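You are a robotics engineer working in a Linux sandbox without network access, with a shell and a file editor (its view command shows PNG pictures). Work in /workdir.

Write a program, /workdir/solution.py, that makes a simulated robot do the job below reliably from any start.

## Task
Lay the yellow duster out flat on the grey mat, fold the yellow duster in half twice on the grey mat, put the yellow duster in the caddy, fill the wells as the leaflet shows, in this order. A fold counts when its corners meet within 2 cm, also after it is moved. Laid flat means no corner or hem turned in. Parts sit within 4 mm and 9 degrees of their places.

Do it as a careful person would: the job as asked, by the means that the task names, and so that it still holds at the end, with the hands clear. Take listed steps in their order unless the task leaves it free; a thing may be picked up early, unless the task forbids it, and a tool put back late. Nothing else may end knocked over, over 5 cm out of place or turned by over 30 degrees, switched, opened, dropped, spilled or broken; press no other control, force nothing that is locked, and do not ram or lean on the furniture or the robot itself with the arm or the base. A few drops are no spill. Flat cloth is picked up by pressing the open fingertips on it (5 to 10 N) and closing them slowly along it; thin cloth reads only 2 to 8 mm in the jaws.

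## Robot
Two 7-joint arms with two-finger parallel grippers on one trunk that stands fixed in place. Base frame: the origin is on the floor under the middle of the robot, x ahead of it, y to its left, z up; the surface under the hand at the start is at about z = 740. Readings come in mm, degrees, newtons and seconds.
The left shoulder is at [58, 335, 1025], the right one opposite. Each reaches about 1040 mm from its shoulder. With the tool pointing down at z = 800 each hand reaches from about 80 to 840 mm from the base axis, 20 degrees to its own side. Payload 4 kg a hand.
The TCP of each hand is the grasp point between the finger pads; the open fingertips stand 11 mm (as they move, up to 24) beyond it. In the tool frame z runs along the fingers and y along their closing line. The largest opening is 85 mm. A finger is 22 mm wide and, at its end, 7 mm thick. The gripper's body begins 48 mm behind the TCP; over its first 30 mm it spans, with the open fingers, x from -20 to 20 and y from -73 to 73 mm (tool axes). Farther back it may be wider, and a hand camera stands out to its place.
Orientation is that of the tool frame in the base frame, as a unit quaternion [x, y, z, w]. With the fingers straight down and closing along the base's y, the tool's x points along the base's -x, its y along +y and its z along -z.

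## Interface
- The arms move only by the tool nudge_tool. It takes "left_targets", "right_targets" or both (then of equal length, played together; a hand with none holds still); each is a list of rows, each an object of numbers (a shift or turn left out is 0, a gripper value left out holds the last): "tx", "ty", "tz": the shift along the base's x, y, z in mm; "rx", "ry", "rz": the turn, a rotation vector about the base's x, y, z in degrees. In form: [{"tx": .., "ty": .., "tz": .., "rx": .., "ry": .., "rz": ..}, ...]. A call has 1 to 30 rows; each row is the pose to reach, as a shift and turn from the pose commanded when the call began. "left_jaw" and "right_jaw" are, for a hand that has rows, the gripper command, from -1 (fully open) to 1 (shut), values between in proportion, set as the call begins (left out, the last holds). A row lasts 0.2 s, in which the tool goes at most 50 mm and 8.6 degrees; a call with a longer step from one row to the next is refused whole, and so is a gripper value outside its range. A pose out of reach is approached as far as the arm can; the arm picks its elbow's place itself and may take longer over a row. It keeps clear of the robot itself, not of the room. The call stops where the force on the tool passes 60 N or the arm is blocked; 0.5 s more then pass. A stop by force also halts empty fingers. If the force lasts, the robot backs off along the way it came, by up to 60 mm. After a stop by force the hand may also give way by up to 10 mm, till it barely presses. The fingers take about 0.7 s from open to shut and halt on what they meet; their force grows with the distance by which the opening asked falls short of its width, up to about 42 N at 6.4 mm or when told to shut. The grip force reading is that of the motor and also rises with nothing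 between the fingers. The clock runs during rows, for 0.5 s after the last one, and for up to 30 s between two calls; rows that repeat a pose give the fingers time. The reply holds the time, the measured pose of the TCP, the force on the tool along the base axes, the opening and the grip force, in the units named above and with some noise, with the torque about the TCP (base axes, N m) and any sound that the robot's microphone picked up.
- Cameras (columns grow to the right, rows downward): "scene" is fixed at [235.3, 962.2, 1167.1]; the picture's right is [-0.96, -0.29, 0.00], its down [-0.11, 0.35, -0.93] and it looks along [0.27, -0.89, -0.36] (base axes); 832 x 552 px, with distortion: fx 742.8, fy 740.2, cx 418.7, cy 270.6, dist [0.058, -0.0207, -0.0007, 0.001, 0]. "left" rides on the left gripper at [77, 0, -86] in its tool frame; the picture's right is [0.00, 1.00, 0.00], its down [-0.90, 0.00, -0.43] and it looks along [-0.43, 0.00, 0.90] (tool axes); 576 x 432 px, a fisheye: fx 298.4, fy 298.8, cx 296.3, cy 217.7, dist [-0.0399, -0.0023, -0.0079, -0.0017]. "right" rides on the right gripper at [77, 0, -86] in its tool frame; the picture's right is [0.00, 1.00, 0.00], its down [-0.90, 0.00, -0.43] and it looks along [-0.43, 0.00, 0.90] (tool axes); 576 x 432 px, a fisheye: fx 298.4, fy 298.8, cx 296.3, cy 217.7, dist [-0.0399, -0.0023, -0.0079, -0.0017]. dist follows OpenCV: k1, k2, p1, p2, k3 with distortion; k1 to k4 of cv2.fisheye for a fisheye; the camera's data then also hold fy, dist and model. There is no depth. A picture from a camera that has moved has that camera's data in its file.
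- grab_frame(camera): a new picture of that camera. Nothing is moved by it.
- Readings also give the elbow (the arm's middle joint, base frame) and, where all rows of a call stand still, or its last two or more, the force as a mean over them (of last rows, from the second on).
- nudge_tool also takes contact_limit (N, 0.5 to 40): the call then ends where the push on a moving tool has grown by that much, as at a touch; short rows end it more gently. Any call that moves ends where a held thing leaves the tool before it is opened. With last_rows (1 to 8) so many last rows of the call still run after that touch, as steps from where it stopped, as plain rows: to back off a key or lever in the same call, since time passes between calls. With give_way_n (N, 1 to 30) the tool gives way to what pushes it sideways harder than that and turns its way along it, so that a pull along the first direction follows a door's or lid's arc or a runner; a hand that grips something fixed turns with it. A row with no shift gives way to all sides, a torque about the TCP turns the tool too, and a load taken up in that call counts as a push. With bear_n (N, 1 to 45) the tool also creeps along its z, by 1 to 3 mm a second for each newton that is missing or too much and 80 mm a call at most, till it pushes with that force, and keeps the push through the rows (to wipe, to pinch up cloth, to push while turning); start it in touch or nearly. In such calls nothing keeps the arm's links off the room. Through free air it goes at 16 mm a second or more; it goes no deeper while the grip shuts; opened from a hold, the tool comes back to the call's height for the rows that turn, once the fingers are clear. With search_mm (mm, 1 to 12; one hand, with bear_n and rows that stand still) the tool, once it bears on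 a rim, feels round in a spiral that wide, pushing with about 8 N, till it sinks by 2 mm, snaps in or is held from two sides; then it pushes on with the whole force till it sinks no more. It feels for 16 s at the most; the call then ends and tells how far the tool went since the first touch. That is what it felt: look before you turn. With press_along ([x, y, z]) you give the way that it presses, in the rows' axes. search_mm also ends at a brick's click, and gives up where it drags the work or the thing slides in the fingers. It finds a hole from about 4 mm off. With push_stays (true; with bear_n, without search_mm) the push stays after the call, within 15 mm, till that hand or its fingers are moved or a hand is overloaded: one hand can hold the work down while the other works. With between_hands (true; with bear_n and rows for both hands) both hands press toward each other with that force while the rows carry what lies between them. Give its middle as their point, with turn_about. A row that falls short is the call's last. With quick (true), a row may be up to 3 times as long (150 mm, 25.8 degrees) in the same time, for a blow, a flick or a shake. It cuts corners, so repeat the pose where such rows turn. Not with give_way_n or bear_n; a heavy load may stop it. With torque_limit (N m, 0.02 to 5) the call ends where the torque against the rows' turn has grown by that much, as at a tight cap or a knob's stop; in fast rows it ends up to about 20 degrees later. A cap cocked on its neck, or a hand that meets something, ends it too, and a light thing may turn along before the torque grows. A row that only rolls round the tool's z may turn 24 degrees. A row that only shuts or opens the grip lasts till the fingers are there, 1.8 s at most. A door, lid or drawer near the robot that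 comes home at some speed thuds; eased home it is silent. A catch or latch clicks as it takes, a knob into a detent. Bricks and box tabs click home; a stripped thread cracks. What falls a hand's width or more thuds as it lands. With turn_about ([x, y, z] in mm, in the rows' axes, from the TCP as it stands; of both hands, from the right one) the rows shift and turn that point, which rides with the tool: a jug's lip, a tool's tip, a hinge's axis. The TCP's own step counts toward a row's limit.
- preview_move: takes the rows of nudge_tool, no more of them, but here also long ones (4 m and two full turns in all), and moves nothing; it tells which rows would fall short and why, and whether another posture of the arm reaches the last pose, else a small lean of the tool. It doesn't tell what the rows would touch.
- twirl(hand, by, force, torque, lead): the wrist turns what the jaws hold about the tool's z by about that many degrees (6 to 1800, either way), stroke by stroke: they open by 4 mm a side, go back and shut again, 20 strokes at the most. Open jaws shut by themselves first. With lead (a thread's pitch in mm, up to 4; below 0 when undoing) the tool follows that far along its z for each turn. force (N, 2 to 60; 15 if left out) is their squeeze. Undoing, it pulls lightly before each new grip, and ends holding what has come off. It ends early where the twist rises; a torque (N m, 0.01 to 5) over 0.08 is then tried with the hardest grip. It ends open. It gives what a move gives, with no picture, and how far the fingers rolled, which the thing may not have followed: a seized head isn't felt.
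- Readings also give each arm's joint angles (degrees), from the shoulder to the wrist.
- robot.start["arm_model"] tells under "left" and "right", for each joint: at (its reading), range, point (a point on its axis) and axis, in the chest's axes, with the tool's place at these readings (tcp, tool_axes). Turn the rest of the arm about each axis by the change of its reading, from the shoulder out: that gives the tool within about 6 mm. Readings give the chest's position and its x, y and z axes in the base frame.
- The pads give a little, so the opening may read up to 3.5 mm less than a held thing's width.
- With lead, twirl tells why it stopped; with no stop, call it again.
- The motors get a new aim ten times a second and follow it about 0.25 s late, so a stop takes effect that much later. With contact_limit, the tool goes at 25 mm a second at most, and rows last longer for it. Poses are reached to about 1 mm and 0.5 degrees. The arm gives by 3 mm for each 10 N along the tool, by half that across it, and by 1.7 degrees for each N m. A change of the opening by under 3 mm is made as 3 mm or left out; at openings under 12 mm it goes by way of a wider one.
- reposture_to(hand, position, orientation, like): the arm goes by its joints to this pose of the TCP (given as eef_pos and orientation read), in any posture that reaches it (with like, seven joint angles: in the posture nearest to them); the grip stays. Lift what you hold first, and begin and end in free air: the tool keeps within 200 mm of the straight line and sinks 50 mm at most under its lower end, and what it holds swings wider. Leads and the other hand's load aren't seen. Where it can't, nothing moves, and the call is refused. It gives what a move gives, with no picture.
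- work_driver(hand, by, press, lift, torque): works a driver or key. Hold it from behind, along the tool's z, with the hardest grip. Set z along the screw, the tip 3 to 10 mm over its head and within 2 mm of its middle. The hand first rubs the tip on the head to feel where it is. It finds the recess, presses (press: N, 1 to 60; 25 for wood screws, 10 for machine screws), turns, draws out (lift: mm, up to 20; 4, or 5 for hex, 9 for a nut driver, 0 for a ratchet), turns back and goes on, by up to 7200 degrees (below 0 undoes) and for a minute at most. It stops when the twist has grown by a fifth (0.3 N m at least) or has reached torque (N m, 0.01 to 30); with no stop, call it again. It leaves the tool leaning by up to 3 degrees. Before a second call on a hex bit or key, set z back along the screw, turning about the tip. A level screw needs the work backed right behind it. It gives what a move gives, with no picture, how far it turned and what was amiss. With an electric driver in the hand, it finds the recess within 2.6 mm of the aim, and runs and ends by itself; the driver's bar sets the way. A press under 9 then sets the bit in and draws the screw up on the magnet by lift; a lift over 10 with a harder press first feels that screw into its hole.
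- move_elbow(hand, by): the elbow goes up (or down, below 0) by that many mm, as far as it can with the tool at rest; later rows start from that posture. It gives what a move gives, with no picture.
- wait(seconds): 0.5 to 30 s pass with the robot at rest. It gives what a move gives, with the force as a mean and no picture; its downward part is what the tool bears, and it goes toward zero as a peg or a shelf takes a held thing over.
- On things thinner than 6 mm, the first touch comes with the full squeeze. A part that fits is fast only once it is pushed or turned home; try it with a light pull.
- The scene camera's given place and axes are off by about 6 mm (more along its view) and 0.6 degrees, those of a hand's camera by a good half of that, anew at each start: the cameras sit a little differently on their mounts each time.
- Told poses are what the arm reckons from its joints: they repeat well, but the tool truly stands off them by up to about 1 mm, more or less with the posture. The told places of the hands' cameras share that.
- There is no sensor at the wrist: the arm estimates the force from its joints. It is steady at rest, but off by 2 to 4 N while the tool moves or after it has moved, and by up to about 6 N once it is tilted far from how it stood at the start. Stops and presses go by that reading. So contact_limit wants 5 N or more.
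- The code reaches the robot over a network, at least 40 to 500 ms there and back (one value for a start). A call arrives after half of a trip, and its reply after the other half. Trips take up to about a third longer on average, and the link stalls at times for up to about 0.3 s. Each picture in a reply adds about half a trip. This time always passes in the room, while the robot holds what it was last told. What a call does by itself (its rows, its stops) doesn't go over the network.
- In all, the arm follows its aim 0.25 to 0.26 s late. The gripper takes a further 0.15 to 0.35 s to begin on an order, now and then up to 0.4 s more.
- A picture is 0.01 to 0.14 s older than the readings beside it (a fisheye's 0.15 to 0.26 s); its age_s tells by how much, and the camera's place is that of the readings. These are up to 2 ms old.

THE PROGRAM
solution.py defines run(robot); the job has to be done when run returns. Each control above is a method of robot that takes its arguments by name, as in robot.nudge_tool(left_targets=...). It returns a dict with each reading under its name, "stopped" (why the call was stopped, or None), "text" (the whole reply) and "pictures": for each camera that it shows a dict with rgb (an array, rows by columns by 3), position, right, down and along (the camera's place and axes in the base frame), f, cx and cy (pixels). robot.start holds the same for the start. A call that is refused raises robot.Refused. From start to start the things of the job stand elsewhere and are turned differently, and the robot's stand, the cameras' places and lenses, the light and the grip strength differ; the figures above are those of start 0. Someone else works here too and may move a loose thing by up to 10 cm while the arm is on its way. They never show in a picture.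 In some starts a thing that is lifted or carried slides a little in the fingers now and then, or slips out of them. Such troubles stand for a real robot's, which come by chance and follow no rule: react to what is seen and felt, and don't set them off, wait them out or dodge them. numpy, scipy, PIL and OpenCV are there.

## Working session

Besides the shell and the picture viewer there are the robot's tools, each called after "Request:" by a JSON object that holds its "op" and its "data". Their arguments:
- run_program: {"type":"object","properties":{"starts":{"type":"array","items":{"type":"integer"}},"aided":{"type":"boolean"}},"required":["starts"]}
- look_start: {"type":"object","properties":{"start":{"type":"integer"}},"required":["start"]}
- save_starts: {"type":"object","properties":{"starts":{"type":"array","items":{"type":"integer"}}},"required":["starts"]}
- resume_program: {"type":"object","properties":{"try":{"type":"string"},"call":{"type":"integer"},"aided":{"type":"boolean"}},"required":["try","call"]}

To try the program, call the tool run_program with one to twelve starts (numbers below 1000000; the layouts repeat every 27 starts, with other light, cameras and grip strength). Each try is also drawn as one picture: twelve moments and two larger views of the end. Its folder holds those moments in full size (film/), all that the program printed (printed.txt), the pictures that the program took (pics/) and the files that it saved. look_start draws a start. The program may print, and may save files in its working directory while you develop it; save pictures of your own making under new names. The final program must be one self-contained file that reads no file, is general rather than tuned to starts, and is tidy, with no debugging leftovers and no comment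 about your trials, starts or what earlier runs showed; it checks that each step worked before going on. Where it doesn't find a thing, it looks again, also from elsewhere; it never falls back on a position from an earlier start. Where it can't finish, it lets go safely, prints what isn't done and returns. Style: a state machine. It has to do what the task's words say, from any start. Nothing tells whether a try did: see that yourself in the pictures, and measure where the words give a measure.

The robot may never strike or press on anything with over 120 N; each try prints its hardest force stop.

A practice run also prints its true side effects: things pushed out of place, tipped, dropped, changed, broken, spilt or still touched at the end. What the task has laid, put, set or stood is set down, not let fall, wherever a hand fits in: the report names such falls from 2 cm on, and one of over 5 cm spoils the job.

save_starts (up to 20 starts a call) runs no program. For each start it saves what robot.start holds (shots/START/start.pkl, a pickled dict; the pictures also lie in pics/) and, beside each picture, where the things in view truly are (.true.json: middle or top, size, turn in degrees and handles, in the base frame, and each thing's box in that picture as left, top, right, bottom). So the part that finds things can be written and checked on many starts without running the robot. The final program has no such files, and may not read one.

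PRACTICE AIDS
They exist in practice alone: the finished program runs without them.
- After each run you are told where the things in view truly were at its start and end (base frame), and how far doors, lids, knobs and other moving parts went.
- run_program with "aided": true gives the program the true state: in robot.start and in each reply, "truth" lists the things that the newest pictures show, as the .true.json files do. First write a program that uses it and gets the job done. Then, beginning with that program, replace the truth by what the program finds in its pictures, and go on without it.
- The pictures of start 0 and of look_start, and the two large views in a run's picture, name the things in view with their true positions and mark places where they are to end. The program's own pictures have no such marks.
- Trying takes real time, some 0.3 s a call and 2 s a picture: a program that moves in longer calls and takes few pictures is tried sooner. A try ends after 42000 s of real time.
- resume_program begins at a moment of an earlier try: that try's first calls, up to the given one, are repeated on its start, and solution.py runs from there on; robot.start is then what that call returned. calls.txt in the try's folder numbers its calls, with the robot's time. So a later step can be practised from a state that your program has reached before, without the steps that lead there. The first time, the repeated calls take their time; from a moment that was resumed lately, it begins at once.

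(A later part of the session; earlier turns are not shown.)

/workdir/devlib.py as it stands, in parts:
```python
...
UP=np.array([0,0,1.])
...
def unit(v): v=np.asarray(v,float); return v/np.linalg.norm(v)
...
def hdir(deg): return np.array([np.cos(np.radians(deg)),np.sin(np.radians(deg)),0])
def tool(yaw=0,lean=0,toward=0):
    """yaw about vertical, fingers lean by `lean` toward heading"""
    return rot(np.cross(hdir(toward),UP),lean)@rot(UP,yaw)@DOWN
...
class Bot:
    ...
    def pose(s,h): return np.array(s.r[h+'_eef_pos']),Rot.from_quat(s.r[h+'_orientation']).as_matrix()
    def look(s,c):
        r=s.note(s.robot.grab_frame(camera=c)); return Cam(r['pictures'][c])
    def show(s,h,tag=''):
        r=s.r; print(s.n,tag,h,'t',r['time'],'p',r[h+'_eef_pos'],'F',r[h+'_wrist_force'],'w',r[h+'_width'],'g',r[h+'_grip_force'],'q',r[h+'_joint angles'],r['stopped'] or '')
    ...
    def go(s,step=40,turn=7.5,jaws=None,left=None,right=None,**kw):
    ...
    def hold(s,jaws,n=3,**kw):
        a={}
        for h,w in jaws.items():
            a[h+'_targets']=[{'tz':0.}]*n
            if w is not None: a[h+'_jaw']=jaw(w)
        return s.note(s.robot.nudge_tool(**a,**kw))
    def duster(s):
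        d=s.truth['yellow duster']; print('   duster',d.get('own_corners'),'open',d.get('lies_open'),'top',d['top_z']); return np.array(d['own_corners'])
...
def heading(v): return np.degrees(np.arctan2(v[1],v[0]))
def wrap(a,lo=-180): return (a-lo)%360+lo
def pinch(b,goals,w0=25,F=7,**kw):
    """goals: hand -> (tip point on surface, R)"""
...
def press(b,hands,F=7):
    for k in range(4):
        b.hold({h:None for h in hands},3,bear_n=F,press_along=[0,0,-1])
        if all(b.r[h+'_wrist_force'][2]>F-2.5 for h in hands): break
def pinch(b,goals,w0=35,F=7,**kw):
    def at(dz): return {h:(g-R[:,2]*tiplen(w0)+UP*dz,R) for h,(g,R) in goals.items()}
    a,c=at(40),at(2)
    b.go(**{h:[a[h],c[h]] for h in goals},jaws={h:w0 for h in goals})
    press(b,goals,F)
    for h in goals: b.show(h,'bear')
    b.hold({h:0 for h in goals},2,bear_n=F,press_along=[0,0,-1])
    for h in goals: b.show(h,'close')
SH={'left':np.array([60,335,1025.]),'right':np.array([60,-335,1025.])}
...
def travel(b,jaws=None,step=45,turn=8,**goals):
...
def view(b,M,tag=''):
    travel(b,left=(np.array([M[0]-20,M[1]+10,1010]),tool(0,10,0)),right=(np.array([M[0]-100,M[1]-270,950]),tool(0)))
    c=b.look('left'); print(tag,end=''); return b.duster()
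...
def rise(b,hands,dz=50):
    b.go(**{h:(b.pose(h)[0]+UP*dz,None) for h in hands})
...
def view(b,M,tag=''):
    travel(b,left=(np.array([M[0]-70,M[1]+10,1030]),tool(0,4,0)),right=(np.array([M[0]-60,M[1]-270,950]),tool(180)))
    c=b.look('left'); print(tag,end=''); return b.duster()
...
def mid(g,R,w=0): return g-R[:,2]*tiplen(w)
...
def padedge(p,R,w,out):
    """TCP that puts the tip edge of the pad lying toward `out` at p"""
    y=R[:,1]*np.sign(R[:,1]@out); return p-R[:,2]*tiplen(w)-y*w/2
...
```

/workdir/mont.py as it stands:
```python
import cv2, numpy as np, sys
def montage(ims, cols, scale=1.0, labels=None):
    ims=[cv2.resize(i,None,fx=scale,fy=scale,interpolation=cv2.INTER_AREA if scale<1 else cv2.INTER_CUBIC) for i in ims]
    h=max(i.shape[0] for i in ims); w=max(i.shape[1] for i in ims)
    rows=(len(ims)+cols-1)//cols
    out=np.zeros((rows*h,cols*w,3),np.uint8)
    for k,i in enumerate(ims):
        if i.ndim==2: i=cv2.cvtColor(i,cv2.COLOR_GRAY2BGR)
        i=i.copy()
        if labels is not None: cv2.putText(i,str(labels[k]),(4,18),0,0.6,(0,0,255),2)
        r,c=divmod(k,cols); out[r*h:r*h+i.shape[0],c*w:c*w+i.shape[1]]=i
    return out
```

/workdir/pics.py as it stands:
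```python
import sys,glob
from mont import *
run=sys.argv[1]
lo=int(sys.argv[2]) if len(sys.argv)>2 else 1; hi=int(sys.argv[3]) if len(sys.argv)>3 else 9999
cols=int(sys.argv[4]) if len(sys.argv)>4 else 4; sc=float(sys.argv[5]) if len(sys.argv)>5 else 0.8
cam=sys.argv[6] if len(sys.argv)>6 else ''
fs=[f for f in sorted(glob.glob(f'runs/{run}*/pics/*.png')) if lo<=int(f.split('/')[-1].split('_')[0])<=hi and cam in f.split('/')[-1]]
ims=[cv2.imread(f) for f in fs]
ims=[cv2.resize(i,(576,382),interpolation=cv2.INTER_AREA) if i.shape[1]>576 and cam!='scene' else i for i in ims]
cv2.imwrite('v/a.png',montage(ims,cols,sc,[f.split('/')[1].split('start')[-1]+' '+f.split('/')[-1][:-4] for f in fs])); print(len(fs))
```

Request:
{"op": "resume_program", "data": {"try": "034_start11", "call": 87, "aided": true}}

```text
start 11: the program ran to its end; ended at 166 s after 34 calls; force stops 0; side effects: none; picture: runs/036_start11/film.png
truly, at the start (base frame, mm): yellow duster middle [735.0, -456.0, 741.0], its own corners [[940.0, -536.0, 741.0], [815.0, -261.0, 742.0], [538.0, -385.0, 741.0], [680.0, -540.0, 749.0]], 98% lying open; grey mat top [595.0, -100.0, 744.0], turned -86.0 degrees; caddy top [531.0, 220.0, 746.0], turned -90.0 degrees; caddy middle [580.0, 220.0, 755.0], turned -90.0 degrees; silver paint bottle middle [399.0, 395.0, 755.0], turned -94.0 degrees; gold paint bottle middle [690.0, 477.0, 783.0], turned -159.0 degrees; black paint bottle middle [715.0, 368.0, 783.0], turned -123.0 degrees; white glue bottle middle [648.0, 558.0, 757.0], turned -7.0 degrees; red paint dauber middle [423.0, 445.0, 770.0], turned -60.0 degrees; blue paint dauber middle [628.0, 443.0, 776.0], turned 170.0 degrees; green paint dauber middle [520.0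, 338.0, 769.0], turned 103.0 degrees; orange paint dauber middle [580.0, 337.0, 770.0], turned 56.0 degrees; grey mat middle [595.0, -100.0, 742.0], turned -86.0 degrees; bottle board middle [595.0, 422.0, 743.0], turned -93.0 degrees
truly, at the end (base frame, mm): yellow duster middle [536.0, 230.0, 761.0], its own corners [[451.0, 284.0, 768.0], [468.0, 276.0, 747.0], [459.0, 283.0, 749.0], [456.0, 291.0, 767.0]], 22% lying open; grey mat top [594.0, -98.0, 744.0], turned -87.0 degrees; caddy top [531.0, 220.0, 746.0], turned -90.0 degrees; caddy middle [580.0, 220.0, 755.0], turned -90.0 degrees; silver paint bottle middle [399.0, 395.0, 755.0], turned -94.0 degrees; gold paint bottle middle [690.0, 477.0, 783.0], turned -159.0 degrees; black paint bottle middle [715.0, 368.0, 783.0], turned -123.0 degrees; white glue bottle middle [648.0, 558.0, 757.0], turned -7.0 degrees; red paint dauber middle [423.0, 445.0, 770.0], turned -60.0 degrees; blue paint dauber middle [628.0, 443.0, 776.0], turned 170.0 degrees; green paint dauber middle [520.0, 338.0, 769.0], turned 103.0 degrees; orange paint dauber middle [580.0, 337.0, 770.0], turned 56.0 degrees; bottle board middle [595.0, 422.0, 743.0], turned -93.0 degrees; grey mat middle [594.0, -98.0, 742.0], turned -87.0 degrees
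[452.0, 3.0, 748.0], [469.0, 9.0, 745.0], [450.0, 5.0, 745.0], [452.0, 11.0, 748.0]] open 0.27 top 773.0
7  left t 133.5 p [472.1, -6.3, 757.2] F [0.9, 0.4, 5.9] w 78.3 g 0.5 q [47.3, 49.8, 13.9, 88.5, -15.4, 43.7, 14.9] 
   duster [[452.0, 3.0, 752.0], [469.0, 9.0, 744.0], [450.0, 5.0, 744.0], [452.0, 11.0, 747.0]] open 0.27 top 773.0
9 sq 62 left t 136.0 p [472.6, -6.7, 762.2] F [0.8, -0.5, 7.7] w 62.7 g 4.5 q [47.3, 49.3, 13.9, 88.4, -15.3, 44.1, 14.8] 
   duster [[455.0, 5.0, 758.0], [469.0, 9.0, 744.0], [453.0, 7.0, 745.0], [457.0, 13.0, 751.0]] open 0.27 top 773.0
11 sq 48 left t 138.5 p [473.1, -7.3, 764.8] F [2.1, -1.1, 7.5] w 49.2 g 3.9 q [47.3, 49.0, 14.0, 88.2, -15.2, 44.4, 14.7] 
   duster [[459.0, 5.0, 767.0], [470.0, 7.0, 744.0], [462.0, 9.0, 748.0], [468.0, 16.0, 757.0]] open 0.26 top 772.0
13 sq 34 left t 140.8 p [473.5, -7.4, 766.9] F [2.9, -1.2, 7.3] w 33.6 g 1.4 q [47.3, 48.8, 14.0, 88.2, -15.1, 44.6, 14.7] 
   duster [[460.0, 2.0, 772.0], [469.0, 4.0, 744.0], [464.0, 6.0, 756.0], [467.0, 9.0, 771.0]] open 0.25 top 775.0
15 sq 20 left t 143.2 p [473.8, -6.9, 768.0] F [2.6, -0.2, 8.6] w 20.4 g 3.2 q [47.3, 48.6, 14.0, 88.4, -15.0, 44.3, 14.8] 
   duster [[458.0, 0.0, 772.0], [467.0, 1.0, 744.0], [461.0, 2.0, 756.0], [464.0, 3.0, 771.0]] open 0.24 top 778.0
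17 sq 0 left t 146.3 p [473.7, -6.9, 768.1] F [2.9, -0.3, 7.6] w 3.3 g 25.1 q [47.3, 48.8, 14.1, 87.9, -14.9, 45.0, 14.5] 
   duster [[460.0, 4.0, 772.0], [466.0, -1.0, 744.0], [463.0, 3.0, 755.0], [460.0, 3.0, 762.0]] open 0.22 top 780.0
19  left t 147.9 p [471.4, -5.7, 803.7] F [1.5, -0.2, 0.3] w 3.6 g 19.5 q [47.7, 45.2, 14.6, 87.6, -13.8, 48.9, 13.6] 
   duster [[458.0, 5.0, 808.0], [465.0, 0.0, 777.0], [461.0, 4.0, 791.0], [458.0, 4.0, 797.0]] open 0.21 top 815.0
   duster [[548.0, 51.0, 1000.0], [555.0, 46.0, 969.0], [551.0, 50.0, 982.0], [548.0, 51.0, 989.0]] open 0.14 top 1007.0
   duster [[547.0, 200.0, 924.0], [554.0, 196.0, 894.0], [550.0, 199.0, 907.0], [547.0, 200.0, 914.0]] open 0.14 top 931.0
   duster [[460.0, 288.0, 785.0], [467.0, 284.0, 754.0], [463.0, 287.0, 768.0], [460.0, 288.0, 775.0]] open 0.2 top 792.0
29  left t 160.6 p [473.2, 277.6, 780.4] F [2.3, 0.7, 1.1] w 3.3 g 39.0 q [15.7, 37.5, 12.3, 112.2, -14.4, 31.7, 48.7] 
   duster [[456.0, 289.0, 772.0], [468.0, 276.0, 747.0], [458.0, 282.0, 752.0], [459.0, 292.0, 769.0]] open 0.22 top 786.0
   duster [[451.0, 284.0, 768.0], [468.0, 276.0, 747.0], [459.0, 283.0, 749.0], [456.0, 291.0, 767.0]] open 0.22 top 785.0
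```

```bash
cd /workdir; python pics.py 036 116 200 5 0.6
```

```text
18
```

View /workdir/v/a.png

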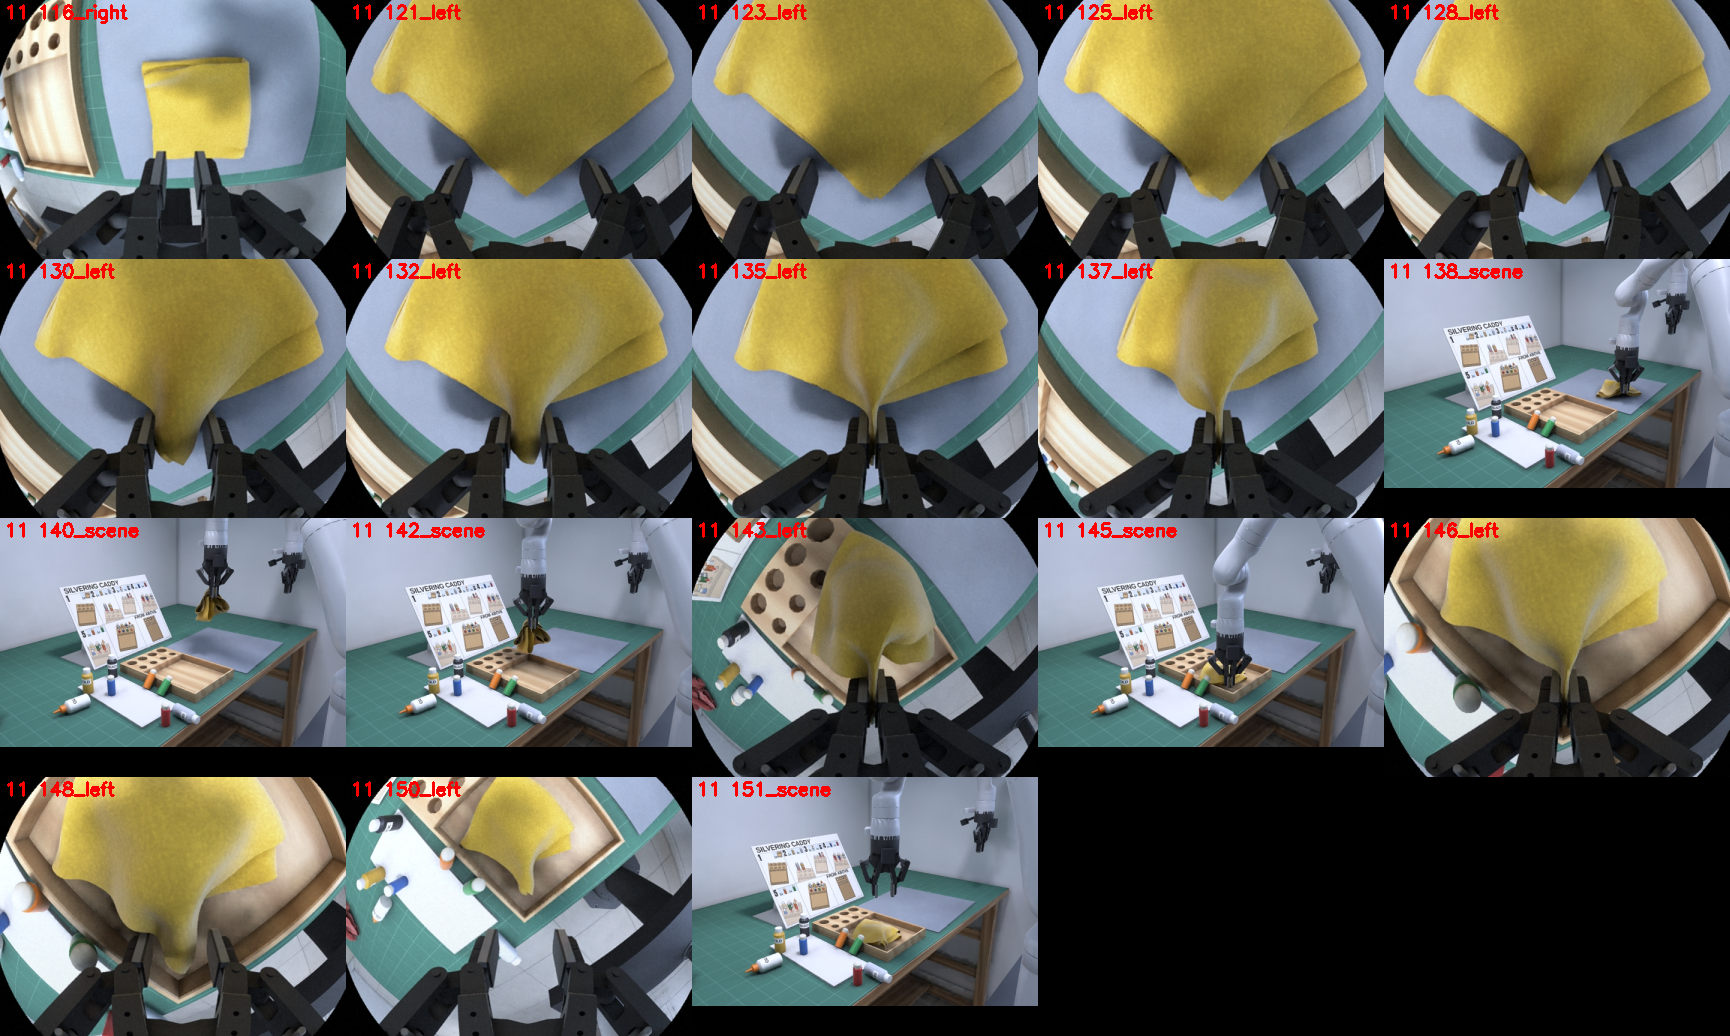

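```bash
cd /workdir; tail -1 runs/036_start11/calls.txt; cat > solution.py <<'EOF'
import sys; sys.path.insert(0,'/workdir')
from devlib import *
def run(robot):
    b=Bot(robot); h='left'; b.hold({h:0},1); b.look(h); C=b.duster()
    d=hdir(-45); E=np.array([473,278,746.]); R=tool(-42+180)
    for s in (2,35,70):
        g=E+d*s
        b.go(left=(mid(g+UP*50,R),R)); b.go(left=(mid(g+UP*8,R),R),step=8); b.show(h); b.look(h); b.duster()
        b.go(left=(mid(g+UP*50,R),R),step=15); b.look(h); b.duster()
    b.hold({h:85},1)
    travel(b,left=([490,220,920],tool(180))); b.look(h); b.look('scene'); b.duster()
EOF
```

```text
121 165.8 s grab_frame
```

Request:
{"op": "resume_program", "data": {"try": "036_start11", "call": 121, "aided": true}}

```text
start 11: the program ran to its end; ended at 190 s after 21 calls; force stops 0; side effects: none; picture: runs/037_start11/film.png
truly, at the start (base frame, mm): yellow duster middle [735.0, -456.0, 741.0], its own corners [[940.0, -536.0, 741.0], [815.0, -261.0, 742.0], [538.0, -385.0, 741.0], [680.0, -540.0, 749.0]], 98% lying open; grey mat top [595.0, -100.0, 744.0], turned -86.0 degrees; caddy top [531.0, 220.0, 746.0], turned -90.0 degrees; caddy middle [580.0, 220.0, 755.0], turned -90.0 degrees; silver paint bottle middle [399.0, 395.0, 755.0], turned -94.0 degrees; gold paint bottle middle [690.0, 477.0, 783.0], turned -159.0 degrees; black paint bottle middle [715.0, 368.0, 783.0], turned -123.0 degrees; white glue bottle middle [648.0, 558.0, 757.0], turned -7.0 degrees; red paint dauber middle [423.0, 445.0, 770.0], turned -60.0 degrees; blue paint dauber middle [628.0, 443.0, 776.0], turned 170.0 degrees; green paint dauber middle [520.0, 338.0, 769.0], turned 103.0 degrees; orange paint dauber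 middle [580.0, 337.0, 770.0], turned 56.0 degrees; grey mat middle [595.0, -100.0, 742.0], turned -86.0 degrees; bottle board middle [595.0, 422.0, 743.0], turned -93.0 degrees
truly, at the end (base frame, mm): yellow duster middle [535.0, 231.0, 757.0], its own corners [[447.0, 286.0, 747.0], [471.0, 276.0, 747.0], [457.0, 263.0, 747.0], [447.0, 276.0, 747.0]], 23% lying open; grey mat top [594.0, -98.0, 744.0], turned -87.0 degrees; caddy top [531.0, 220.0, 746.0], turned -90.0 degrees; caddy middle [580.0, 220.0, 755.0], turned -90.0 degrees; silver paint bottle middle [399.0, 395.0, 755.0], turned -94.0 degrees; gold paint bottle middle [690.0, 477.0, 783.0], turned -159.0 degrees; black paint bottle middle [715.0, 368.0, 783.0], turned -123.0 degrees; white glue bottle middle [648.0, 558.0, 757.0], turned -7.0 degrees; red paint dauber middle [423.0, 445.0, 770.0], turned -60.0 degrees; blue paint dauber middle [628.0, 443.0, 776.0], turned 170.0 degrees; green paint dauber middle [520.0, 338.0, 769.0], turned 103.0 degrees; orange paint dauber middle [580.0, 337.0, 770.0], turned 56.0 degrees; bottle board middle [595.0, 422.0, 743.0], turned -93.0 degrees; grey mat middle [594.0, -98.0, 742.0], turned -87.0 degrees; caddy leaflet middle [908.0, 171.0, 873.0], turned -87.0 degrees
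   duster [[451.0, 284.0, 768.0], [468.0, 276.0, 747.0], [459.0, 283.0, 749.0], [456.0, 291.0, 767.0]] open 0.22 top 785.0
4  left t 171.1 p [474.5, 276.0, 777.8] F [2.3, 0.2, 1.0] w 0.0 g 30.2 q [16.5, 37.9, 13.2, 112.3, -15.6, 31.2, 49.2] 
   duster [[448.0, 275.0, 749.0], [470.0, 275.0, 746.0], [456.0, 268.0, 746.0], [454.0, 285.0, 747.0]] open 0.23 top 780.0
   duster [[449.0, 279.0, 747.0], [470.0, 275.0, 747.0], [455.0, 268.0, 747.0], [454.0, 289.0, 747.0]] open 0.23 top 780.0
9  left t 176.9 p [497.6, 252.8, 778.6] F [1.1, -1.1, 3.8] w 0.0 g 30.5 q [18.6, 40.0, 13.0, 106.5, -14.5, 35.3, 45.2] 
   duster [[448.0, 287.0, 760.0], [471.0, 276.0, 747.0], [456.0, 264.0, 749.0], [449.0, 272.0, 747.0]] open 0.23 top 776.0
   duster [[447.0, 286.0, 747.0], [471.0, 276.0, 747.0], [456.0, 263.0, 747.0], [447.0, 276.0, 747.0]] open 0.23 top 774.0
14  left t 182.7 p [522.4, 228.1, 778.1] F [1.8, 0.5, 2.4] w 0.0 g 30.3 q [20.9, 42.3, 13.3, 101.0, -14.6, 38.1, 42.7] 
   duster [[448.0, 285.0, 751.0], [471.0, 276.0, 747.0], [457.0, 264.0, 747.0], [448.0, 275.0, 747.0]] open 0.23 top 775.0
   duster [[447.0, 286.0, 747.0], [471.0, 276.0, 747.0], [457.0, 263.0, 747.0], [447.0, 276.0, 747.0]] open 0.23 top 775.0
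   duster [[447.0, 286.0, 747.0], [471.0, 276.0, 747.0], [457.0, 263.0, 747.0], [447.0, 276.0, 747.0]] open 0.23 top 775.0
```

```bash
cd /workdir; python pics.py 037 152 200 5 0.6
```

```text
10
```

View /workdir/v/a.png

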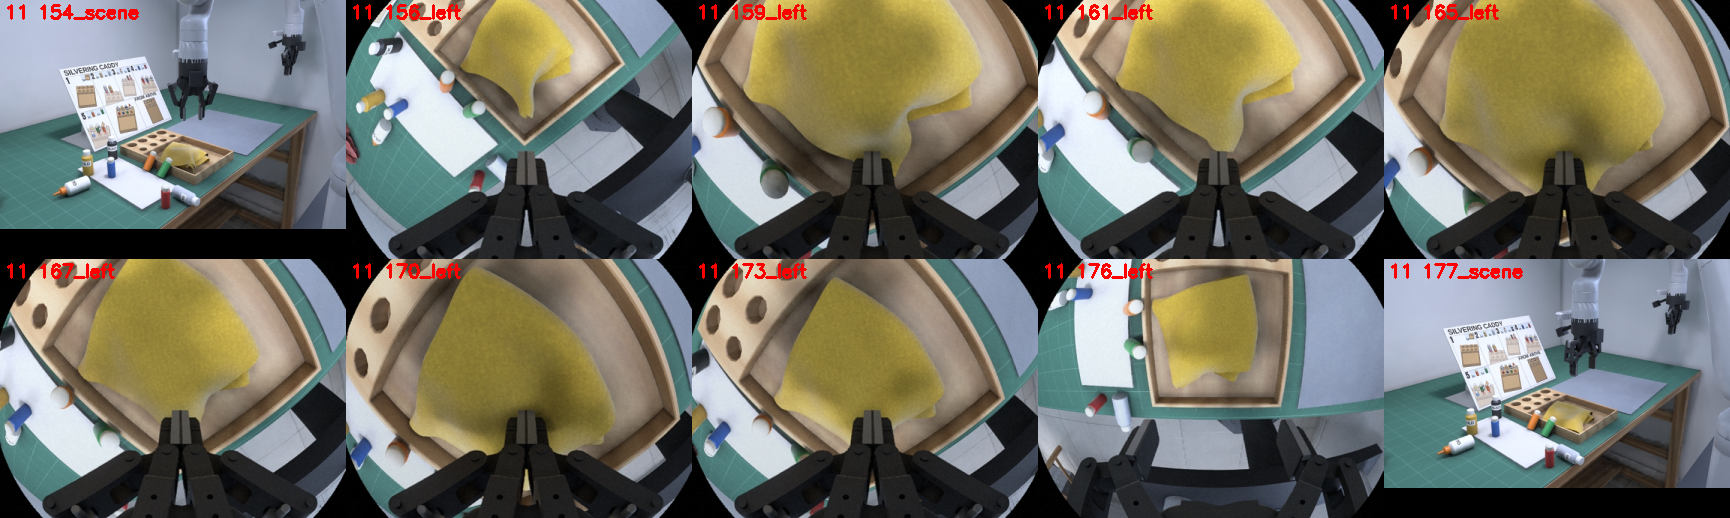

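```bash
cd /workdir; cat runs/026_start11/solution.py; cut -c1-200 runs/026_start11/printed.txt; python pics.py 026 0 200 5 0.6
```

```text
import sys; sys.path.insert(0,'/workdir')
from devlib import *
def run(robot):
    b=Bot(robot); b.hold({'left':None},1); b.look('left')
    M=np.array(b.truth['grey mat']['centre']); C=b.duster()
    ex=unit((C[0]+C[1]-C[2]-C[3])*[1,1,0]); ey=np.cross(UP,ex); yw=heading(ex)
    foldz(b,M-ey*36,C)
   duster [[754.0, -247.0, 745.0], [736.0, 54.0, 746.0], [439.0, 46.0, 745.0], [454.0, -250.0, 745.0]] open 1.0 top 749.0
5 bear left t 48.5 p [467.8, 29.8, 767.9] F [-1.1, 2.2, 8.3] w 37.5 g 1.4 q [35.4, 46.2, -1.3, 93.4, 1.5, 40.6, 51.8] 
5 bear right t 48.5 p [481.9, -233.4, 767.7] F [-1.1, 0.0, 9.2] w 37.5 g 1.2 q [2.2, 41.5, -15.3, 108.4, 18.7, 32.6, 61.2] 
6 close left t 54.4 p [468.4, 29.5, 769.2] F [0.9, 0.3, 6.7] w 2.4 g 9.9 q [35.4, 45.9, -1.3, 93.6, 1.5, 40.3, 51.8] 
6 close right t 54.4 p [482.7, -233.1, 769.4] F [0.1, -1.0, 9.2] w 2.1 g 13.7 q [2.7, 41.2, -14.9, 108.5, 19.0, 32.4, 60.7] 
   duster [[481.0, -292.0, 755.0], [464.0, 3.0, 755.0], [458.0, 11.0, 998.0], [463.0, -287.0, 999.0]] open 0.07 top 1027.0
   duster [[474.0, -293.0, 745.0], [469.0, 6.0, 745.0], [655.0, 15.0, 825.0], [659.0, -284.0, 824.0]] open 0.65 top 853.0
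   duster [[473.0, -293.0, 745.0], [469.0, 7.0, 746.0], [505.0, 6.0, 747.0], [509.0, -292.0, 745.0]] open 0.47 top 769.0
18 open left t 73.2 p [502.6, -8.7, 767.9] F [4.4, -0.3, 6.7] w 40.8 g 1.2 q [37.6, 50.7, 0.3, 82.3, -0.1, 46.7, 51.1] 
18 open right t 73.2 p [506.3, -277.2, 768.0] F [1.5, 1.4, 7.3] w 40.5 g 0.4 q [-4.0, 42.7, -16.1, 105.6, 19.9, 34.1, 66.4] 
   duster [[474.0, -293.0, 744.0], [469.0, 7.0, 744.0], [472.0, 7.0, 745.0], [477.0, -293.0, 748.0]] open 0.48 top 762.0
folded   duster [[474.0, -293.0, 745.0], [469.0, 7.0, 745.0], [455.0, -1.0, 745.0], [477.0, -291.0, 746.0]] open 0.5 top 760.0
11
```

View /workdir/v/a.png

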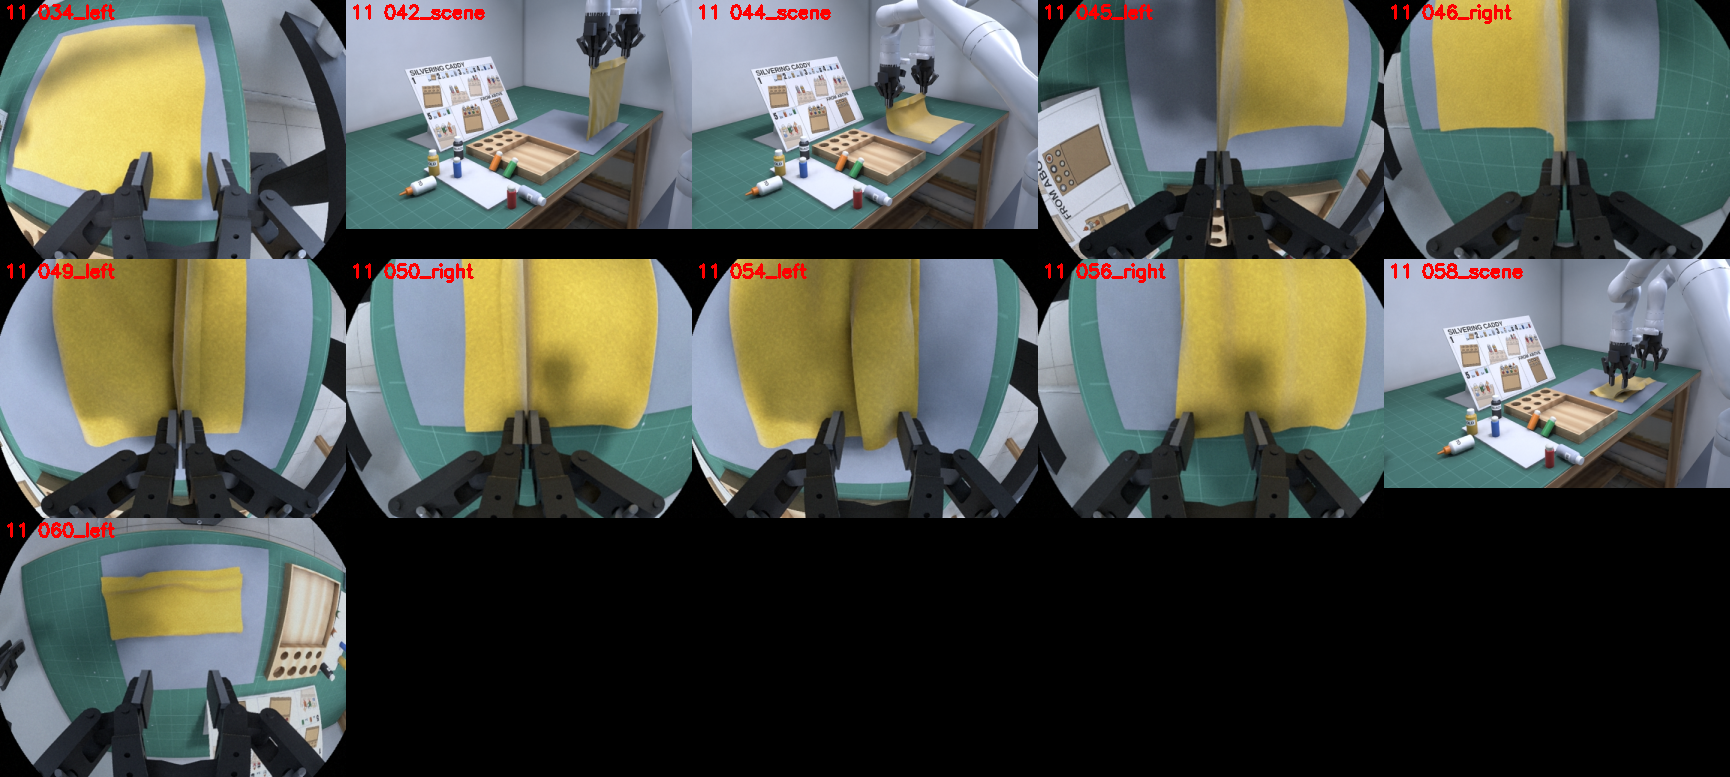

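```bash
cd /workdir; cat truth.py; cat > /tmp/l.py <<'EOF'
import sys; sys.path.insert(0,'/workdir')
from devlib import *
import json
for s in range(40):
    T=json.load(open(f'shots/{s}/pics/000_scene.true.json'))['things']
    m=[t for t in T if t['name']=='grey mat' and 'top' in t][0]; c=[t for t in T if t['name']=='caddy' and 'centre' in t][0]; d=[t for t in T if t['name']=='yellow duster'][0]
    st=pickle.load(open(f'shots/{s}/start.pkl','rb'))
    print(s,m['top'][:2],wrap(m['yaw']+90),'caddy',c['centre'][:2],wrap(c['yaw']+90),'C',[q[:2] for q in d['own_corners']],d['lies_open'],st['chest position'])
EOF
python /tmp/l.py | sed 's/\.0//g'
```

```text
import json, pickle, numpy as np
def things(s):
    out={}
    for c in ['scene','left','right']:
        for t in json.load(open(f'shots/{s}/pics/000_{c}.true.json'))['things']:
            k=t['name']+('_top' if 'top' in t else '')
            out.setdefault(k,t)
    return out
0 [545, -170] -1 caddy [515, 158] 1 C [[927, -582], [858, -287], [561, -350], [630, -644]] 1 [0.1, -0, 1024.9]
1 [445, -8] -4 caddy [430, 320] 0 C [[812, -406], [704, -124], [419, -227], [527, -496]] 1 [0.1, 0.1, 1024.7]
2 [545, -109] 1 caddy [508, 209] 0 C [[855, -491], [731, -215], [452, -335], [577, -594]] 1 [0, 0.2, 1024.8]
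3 [488, -52] -2 caddy [487, 264] 3 C [[882, -410], [727, -151], [464, -300], [616, -549]] 1 [0.1, 0.1, 1024.7]
4 [635, -36] 0 caddy [630, 270] 0 C [[994, -533], [1001, -231], [698, -218], [691, -520]] 1 [-0, -0.2, 1024.6]
5 [533, -8] 0 caddy [548, 316] 3 C [[849, -437], [784, -142], [486, -201], [551, -496]] 1 [-0, 0, 1024.7]
6 [541, -152] 4 caddy [516, 169] -2 C [[910, -591], [846, -295], [548, -355], [613, -649]] 1 [0.2, 0.1, 1024.7]
7 [482, -50] -2 caddy [486, 275] -1 C [[878, -463], [801, -171], [506, -242], [583, -535]] 1 [0.1, 0.1, 1024.8]
8 [632, -6] -1 caddy [610, 313] 3 C [[1006, -414], [899, -131], [618, -244], [726, -499]] 1 [-0.2, 0.2, 1024.9]
9 [588, -142] 0 caddy [588, 159] 0 C [[901, -626], [831, -332], [535, -398], [627, -639]] 1 [-0.3, -0, 1024.9]
10 [497, -66] 3 caddy [460, 258] -6 C [[900, -426], [719, -183], [473, -359], [657, -496]] 1 [0.1, -0.1, 1024.8]
11 [595, -100] 4 caddy [580, 220] 0 C [[940, -536], [815, -261], [538, -385], [680, -540]] 0.98 [0, -0.1, 1024.8]
12 [490, -22] 2 caddy [495, 320] -3 C [[828, -436], [778, -138], [478, -182], [528, -480]] 1 [-0.2, 0, 1024.7]
13 [592, -7] -4 caddy [609, 335] 0 C [[957, -493], [923, -192], [622, -225], [667, -494]] 1 [-0.2, -0, 1024.8]
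14 [641, -110] 3 caddy [626, 207] 0 C [[1011, -545], [949, -252], [652, -308], [714, -597]] 1 [0.1, -0.1, 1025]
15 [432, -71] 0 caddy [441, 262] -1 C [[748, -438], [611, -168], [339, -302], [476, -543]] 1 [-0.1, -0.1, 1024.8]
16 [533, -19] -2 caddy [552, 310] -1 C [[926, -468], [873, -170], [576, -224], [635, -499]] 1 [0.2, -0.1, 1024.9]
17 [495, -171] 2 caddy [480, 170] 0 C [[869, -579], [741, -304], [464, -428], [603, -600]] 1 [-0.1, -0, 1024.7]
18 [533, -101] 0 caddy [553, 214] 3 C [[964, -493], [844, -215], [563, -330], [687, -599]] 1 [0.1, 0.2, 1024.8]
19 [545, -10] -1 caddy [527, 307] -1 C [[893, -461], [796, -174], [508, -271], [620, -462]] 0.99 [-0.2, -0.2, 1024.9]
20 [543, 10] -2 caddy [530, 320] 0 C [[923, -394], [782, -126], [512, -264], [663, -499]] 1 [-0.2, 0, 1024.7]
21 [588, -125] 1 caddy [567, 212] 2 C [[990, -552], [924, -257], [630, -328], [709, -598]] 1 [0.1, 0.1, 1024.6]
22 [595, -124] 4 caddy [577, 216] 2 C [[966, -560], [877, -271], [585, -356], [685, -599]] 1 [-0.1, -0.2, 1024.8]
23 [445, 0] 1 caddy [416, 316] -4 C [[802, -477], [772, -176], [470, -201], [502, -496]] 1 [-0.1, 0.1, 1024.7]
24 [502, 1] 1 caddy [496, 312] -2 C [[796, -381], [632, -127], [374, -287], [536, -499]] 1 [0.2, 0.1, 1024.8]
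25 [545, -1] -1 caddy [522, 312] -2 C [[927, -333], [737, -97], [498, -284], [687, -499]] 1 [0.1, -0, 1024.8]
26 [544, -118] -2 caddy [516, 212] -3 C [[909, -593], [921, -291], [618, -273], [606, -575]] 1 [0.1, -0.2, 1024.8]
27 [545, -169] -1 caddy [515, 159] 1 C [[927, -582], [858, -287], [562, -350], [630, -644]] 1 [0, -0, 1025]
28 [445, -8] -4 caddy [430, 320] 0 C [[812, -406], [704, -124], [419, -227], [527, -496]] 1 [-0.1, 0.1, 1024.7]
29 [545, -109] 1 caddy [508, 209] 0 C [[855, -490], [731, -215], [453, -335], [577, -594]] 1 [-0.2, 0, 1024.8]
30 [488, -52] -2 caddy [487, 264] 3 C [[882, -410], [727, -150], [465, -300], [616, -549]] 1 [0.1, -0, 1024.8]
31 [635, -36] 0 caddy [630, 270] 0 C [[994, -533], [1001, -231], [698, -218], [691, -520]] 1 [-0, 0.1, 1024.8]
32 [533, -8] 0 caddy [548, 316] 3 C [[849, -437], [784, -142], [486, -201], [551, -496]] 1 [0, -0.1, 1024.8]
33 [541, -152] 4 caddy [516, 169] -2 C [[910, -591], [846, -295], [548, -355], [613, -649]] 1 [0, 0.2, 1024.8]
34 [482, -50] -2 caddy [485, 275] -1 C [[878, -463], [801, -171], [506, -242], [583, -535]] 1 [-0, -0.2, 1024.7]
35 [632, -6] -1 caddy [610, 313] 3 C [[1006, -413], [899, -130], [618, -243], [726, -499]] 1 [0.1, 0, 1025]
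36 [588, -143] 0 caddy [589, 159] 0 C [[901, -627], [831, -332], [535, -398], [627, -639]] 1 [0, -0.1, 1024.8]
37 [497, -66] 3 caddy [460, 258] -6 C [[900, -426], [719, -183], [473, -359], [657, -496]] 1 [0.1, -0, 1025]
38 [595, -101] 4 caddy [580, 220] 0 C [[940, -537], [815, -262], [538, -385], [680, -541]] 0.98 [-0, -0.1, 1024.7]
39 [490, -22] 2 caddy [495, 320] -3 C [[828, -436], [778, -138], [478, -182], [528, -480]] 1 [-0.1, 0, 1024.9]
```

```bash
cd /workdir; cat >> devlib.py <<'EOF'
def matframe(b):
    t=b.truth['grey mat']; M=np.array(t['centre']); M[2]=744; yw=wrap(t['yaw']+90); return M,hdir(yw),hdir(yw+90),yw
def rel(b):
    M,ex,ey,_=matframe(b); d=b.truth['yellow duster']; C=np.array(d['own_corners'])
    print('   rel',[[round(float(v)) for v in ((c-M)@ex,(c-M)@ey,c[2]-744)] for c in C],'top',d['top_z']-744,'open',d['lies_open']); return C
def scoop(b,h,E,inw,yaw,lam=10,w=40,path=((1,None),(3.5,1),(8,6),(12,12),(17,18)),look=True):
    R=tool(yaw,lam,heading(inw)); off=np.zeros(3); z0=-4+7*np.sin(np.radians(lam))
    at=lambda y,z,w=w: (padedge(E+inw*y+UP*z,R,w,-inw)+off,R)
    travel(b,**{h:at(-11,60)},jaws={h:w})
    b.go(**{h:at(-11,0)}); press(b,[h],4); b.show(h)
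    dz=b.pose(h)[0][2]-at(-11,z0)[0][2]; print('dz',dz); off[2]=dz+1.2
    b.go(**{h:[at(-11,z0+1),at(-9,z0)]},step=2)
    for y,z in path:
        b.go(**{h:at(y,z0 if z is None else z)},step=1.5)
        if look: b.look(h); rel(b)
    for w in (26,12,0):
        b.go(**{h:at(y,z,w)},step=3,jaws={h:w})
    b.show(h); b.look(h); rel(b)
EOF
cat > solution.py <<'EOF'
import sys; sys.path.insert(0,'/workdir')
from devlib import *
def run(robot):
    b=Bot(robot); b.hold({'left':None},1); b.look('left')
    M,mx,my,myaw=matframe(b); C=rel(b); ie=28; ic=16
    ex=unit((C[0]+C[1]-C[2]-C[3])*[1,1,0]); ey=np.cross(UP,ex); yw=heading(ex)
    D=lambda v: dict(zip(SH,v)); sg=D((1,-1)); K=D((2,3)); T=D((1,0))
    R=lambda h,l=0: tool(yw+180-90*sg[h],l,yw+180)
    g={h:C[K[h]]+ex*ie-ey*ic*sg[h] for h in SH}
    for h in SH: g[h][2]=745
    travel(b,**{h:(g[h]+UP*80,R(h)) for h in SH})
    pinch(b,{h:(g[h],R(h)) for h in SH})
    ex,ey,yw=mx,my,myaw; L=302-ie-19; span=np.linalg.norm(g['left']-g['right'])/2-2
    at=lambda h,x,z,l=0: (mid(M+ex*x+ey*(sg[h]*span-35)+UP*z,R(h,l)),R(h,l))
    b.go(**{h:[at(h,-170,100),at(h,-210,L+22)] for h in SH},step=20); b.look('scene'); rel(b)
    b.go(**{h:[at(h,-200,L+5),at(h,-20,L-150)] for h in SH},step=15); b.look('scene'); b.look('left'); b.look('right'); C=rel(b)
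    x={h:-20 for h in SH}
    for k in range(3):
        for h in SH: x[h]+=max(0,-186-(C[T[h]]-M)@ex)*.9
        b.go(**{h:at(h,x[h],L-150) for h in SH},step=5); b.look('left'); C=rel(b); print(x)
    t={h:C[T[h]]+ex*(ie+19)-ey*ic*sg[h] for h in SH}
    for h in SH: t[h][2]=746
    fin=lambda h,x,z,l: (mid(t[h]+ex*x+UP*z,R(h,l)),R(h,l))
    b.go(**{h:[fin(h,60,75,10),fin(h,-4,24,25),fin(h,-4,9,20),fin(h,-4,5,0)] for h in SH},step=15,turn=5)
    b.look('left'); b.look('right'); rel(b)
    b.hold({h:16 for h in SH},2); b.look('left'); rel(b)
    b.go(**{h:fin(h,-14,7,0) for h in SH},jaws={h:50 for h in SH},step=4); b.look('left'); b.look('right'); rel(b)
    rise(b,SH); b.look('left'); b.look('right'); rel(b)
    view(b,M); rel(b)
EOF
```

```text
(no output)
```

Request:
{"op": "resume_program", "data": {"try": "013_start11", "call": 23, "aided": true}}

```text
start 11: the program ran to its end; ended at 84 s after 31 calls; force stops 0; side effects: none; picture: runs/038_start11/film.png
truly, at the start (base frame, mm): yellow duster middle [735.0, -456.0, 741.0], its own corners [[940.0, -536.0, 741.0], [815.0, -261.0, 742.0], [538.0, -385.0, 741.0], [680.0, -540.0, 749.0]], 98% lying open; grey mat top [595.0, -100.0, 744.0], turned -86.0 degrees; caddy top [531.0, 220.0, 746.0], turned -90.0 degrees; caddy middle [580.0, 220.0, 755.0], turned -90.0 degrees; silver paint bottle middle [399.0, 395.0, 755.0], turned -94.0 degrees; gold paint bottle middle [690.0, 477.0, 783.0], turned -159.0 degrees; black paint bottle middle [715.0, 368.0, 783.0], turned -123.0 degrees; white glue bottle middle [648.0, 558.0, 757.0], turned -7.0 degrees; red paint dauber middle [423.0, 445.0, 770.0], turned -60.0 degrees; blue paint dauber middle [628.0, 443.0, 776.0], turned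 170.0 degrees; green paint dauber middle [520.0, 338.0, 769.0], turned 103.0 degrees; orange paint dauber middle [580.0, 337.0, 770.0], turned 56.0 degrees; grey mat middle [595.0, -100.0, 742.0], turned -86.0 degrees; bottle board middle [595.0, 422.0, 743.0], turned -93.0 degrees
truly, at the end (base frame, mm): yellow duster middle [468.0, -146.0, 749.0], its own corners [[418.0, -303.0, 741.0], [408.0, -5.0, 741.0], [433.0, -4.0, 746.0], [441.0, -297.0, 746.0]], 47% lying open; grey mat top [595.0, -100.0, 744.0], turned -86.0 degrees; caddy top [531.0, 220.0, 746.0], turned -90.0 degrees; caddy middle [580.0, 220.0, 755.0], turned -90.0 degrees; silver paint bottle middle [399.0, 395.0, 755.0], turned -94.0 degrees; gold paint bottle middle [690.0, 477.0, 783.0], turned -159.0 degrees; black paint bottle middle [715.0, 368.0, 783.0], turned -123.0 degrees; white glue bottle middle [648.0, 558.0, 757.0], turned -7.0 degrees; red paint dauber middle [423.0, 445.0, 770.0], turned -60.0 degrees; blue paint dauber middle [628.0, 443.0, 776.0], turned 170.0 degrees; green paint dauber middle [520.0, 338.0, 769.0], turned 103.0 degrees; orange paint dauber middle [580.0, 337.0, 770.0], turned 56.0 degrees; grey mat middle [595.0, -100.0, 742.0], turned -86.0 degrees
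   rel [[148, -158, 1], [151, 144, 2], [-145, 157, 1], [-151, -140, 1]] top 5.0 open 1.0
5 bear left t 48.5 p [467.4, 30.4, 767.7] F [-0.6, 2.4, 8.6] w 37.5 g 1.3 q [35.4, 46.1, -1.3, 93.6, 1.6, 40.5, 51.5] 
5 bear right t 48.5 p [482.2, -233.3, 767.9] F [-1.8, -0.3, 8.6] w 37.5 g 1.0 q [2.3, 41.5, -15.2, 108.3, 18.7, 32.7, 61.1] 
6 close left t 54.4 p [467.4, 29.8, 769.2] F [0.5, 0.9, 6.5] w 2.1 g 10.8 q [35.3, 45.9, -1.5, 93.8, 1.7, 40.2, 51.6] 
6 close right t 54.4 p [483.4, -232.9, 769.3] F [1.9, -0.4, 7.1] w 2.1 g 13.2 q [2.7, 41.2, -14.9, 108.4, 18.9, 32.4, 60.7] 
   rel [[-201, -190, 14], [-205, 108, 16], [-214, 112, 259], [-216, -181, 259]] top 287.0 open 0.08
   rel [[-191, -190, -3], [-180, 108, -3], [-23, 111, 91], [-26, -181, 90]] top 118.0 open 0.65
   rel [[-191, -190, -3], [-180, 108, -3], [-23, 112, 91], [-21, -181, 90]] top 118.0 open 0.65
{'left': -20.0, 'right': np.float64(-15.743539040558323)}
   rel [[-190, -190, -3], [-180, 108, -3], [-22, 111, 91], [-16, -181, 91]] top 118.0 open 0.65
{'left': -20.0, 'right': np.float64(-11.487078081116646)}
   rel [[-190, -190, -3], [-180, 108, -3], [-22, 111, 91], [-14, -182, 90]] top 118.0 open 0.65
{'left': -20.0, 'right': np.float64(-8.128424766908813)}
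   rel [[-191, -190, -3], [-180, 108, -3], [-151, 108, 2], [-160, -189, 0]] top 26.0 open 0.48
   rel [[-191, -190, -3], [-180, 108, -3], [-154, 107, 2], [-166, -186, 2]] top 29.0 open 0.47
   rel [[-191, -190, -3], [-180, 108, -3], [-155, 107, 2], [-167, -186, 2]] top 29.0 open 0.47
   rel [[-191, -190, -3], [-180, 108, -3], [-155, 107, 2], [-167, -186, 2]] top 29.0 open 0.47
   duster [[418.0, -303.0, 741.0], [408.0, -5.0, 741.0], [433.0, -4.0, 746.0], [441.0, -297.0, 746.0]] open 0.47 top 773.0
   rel [[-191, -190, -3], [-180, 108, -3], [-155, 107, 2], [-167, -186, 2]] top 29.0 open 0.47
```

```bash
cd /workdir; cut -c1-200 runs/038_start11/printed.txt | head -8; python pics.py 038 35 200 5 0.6
```

```text
   rel [[148, -158, 1], [151, 144, 2], [-145, 157, 1], [-151, -140, 1]] top 5.0 open 1.0
5 bear left t 48.5 p [467.4, 30.4, 767.7] F [-0.6, 2.4, 8.6] w 37.5 g 1.3 q [35.4, 46.1, -1.3, 93.6, 1.6, 40.5, 51.5] 
5 bear right t 48.5 p [482.2, -233.3, 767.9] F [-1.8, -0.3, 8.6] w 37.5 g 1.0 q [2.3, 41.5, -15.2, 108.3, 18.7, 32.7, 61.1] 
6 close left t 54.4 p [467.4, 29.8, 769.2] F [0.5, 0.9, 6.5] w 2.1 g 10.8 q [35.3, 45.9, -1.5, 93.8, 1.7, 40.2, 51.6] 
6 close right t 54.4 p [483.4, -232.9, 769.3] F [1.9, -0.4, 7.1] w 2.1 g 13.2 q [2.7, 41.2, -14.9, 108.4, 18.9, 32.4, 60.7] 
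   rel [[-201, -190, 14], [-205, 108, 16], [-214, 112, 259], [-216, -181, 259]] top 287.0 open 0.08
   rel [[-191, -190, -3], [-180, 108, -3], [-23, 111, 91], [-26, -181, 90]] top 118.0 open 0.65
   rel [[-191, -190, -3], [-180, 108, -3], [-23, 112, 91], [-21, -181, 90]] top 118.0 open 0.65
15
```

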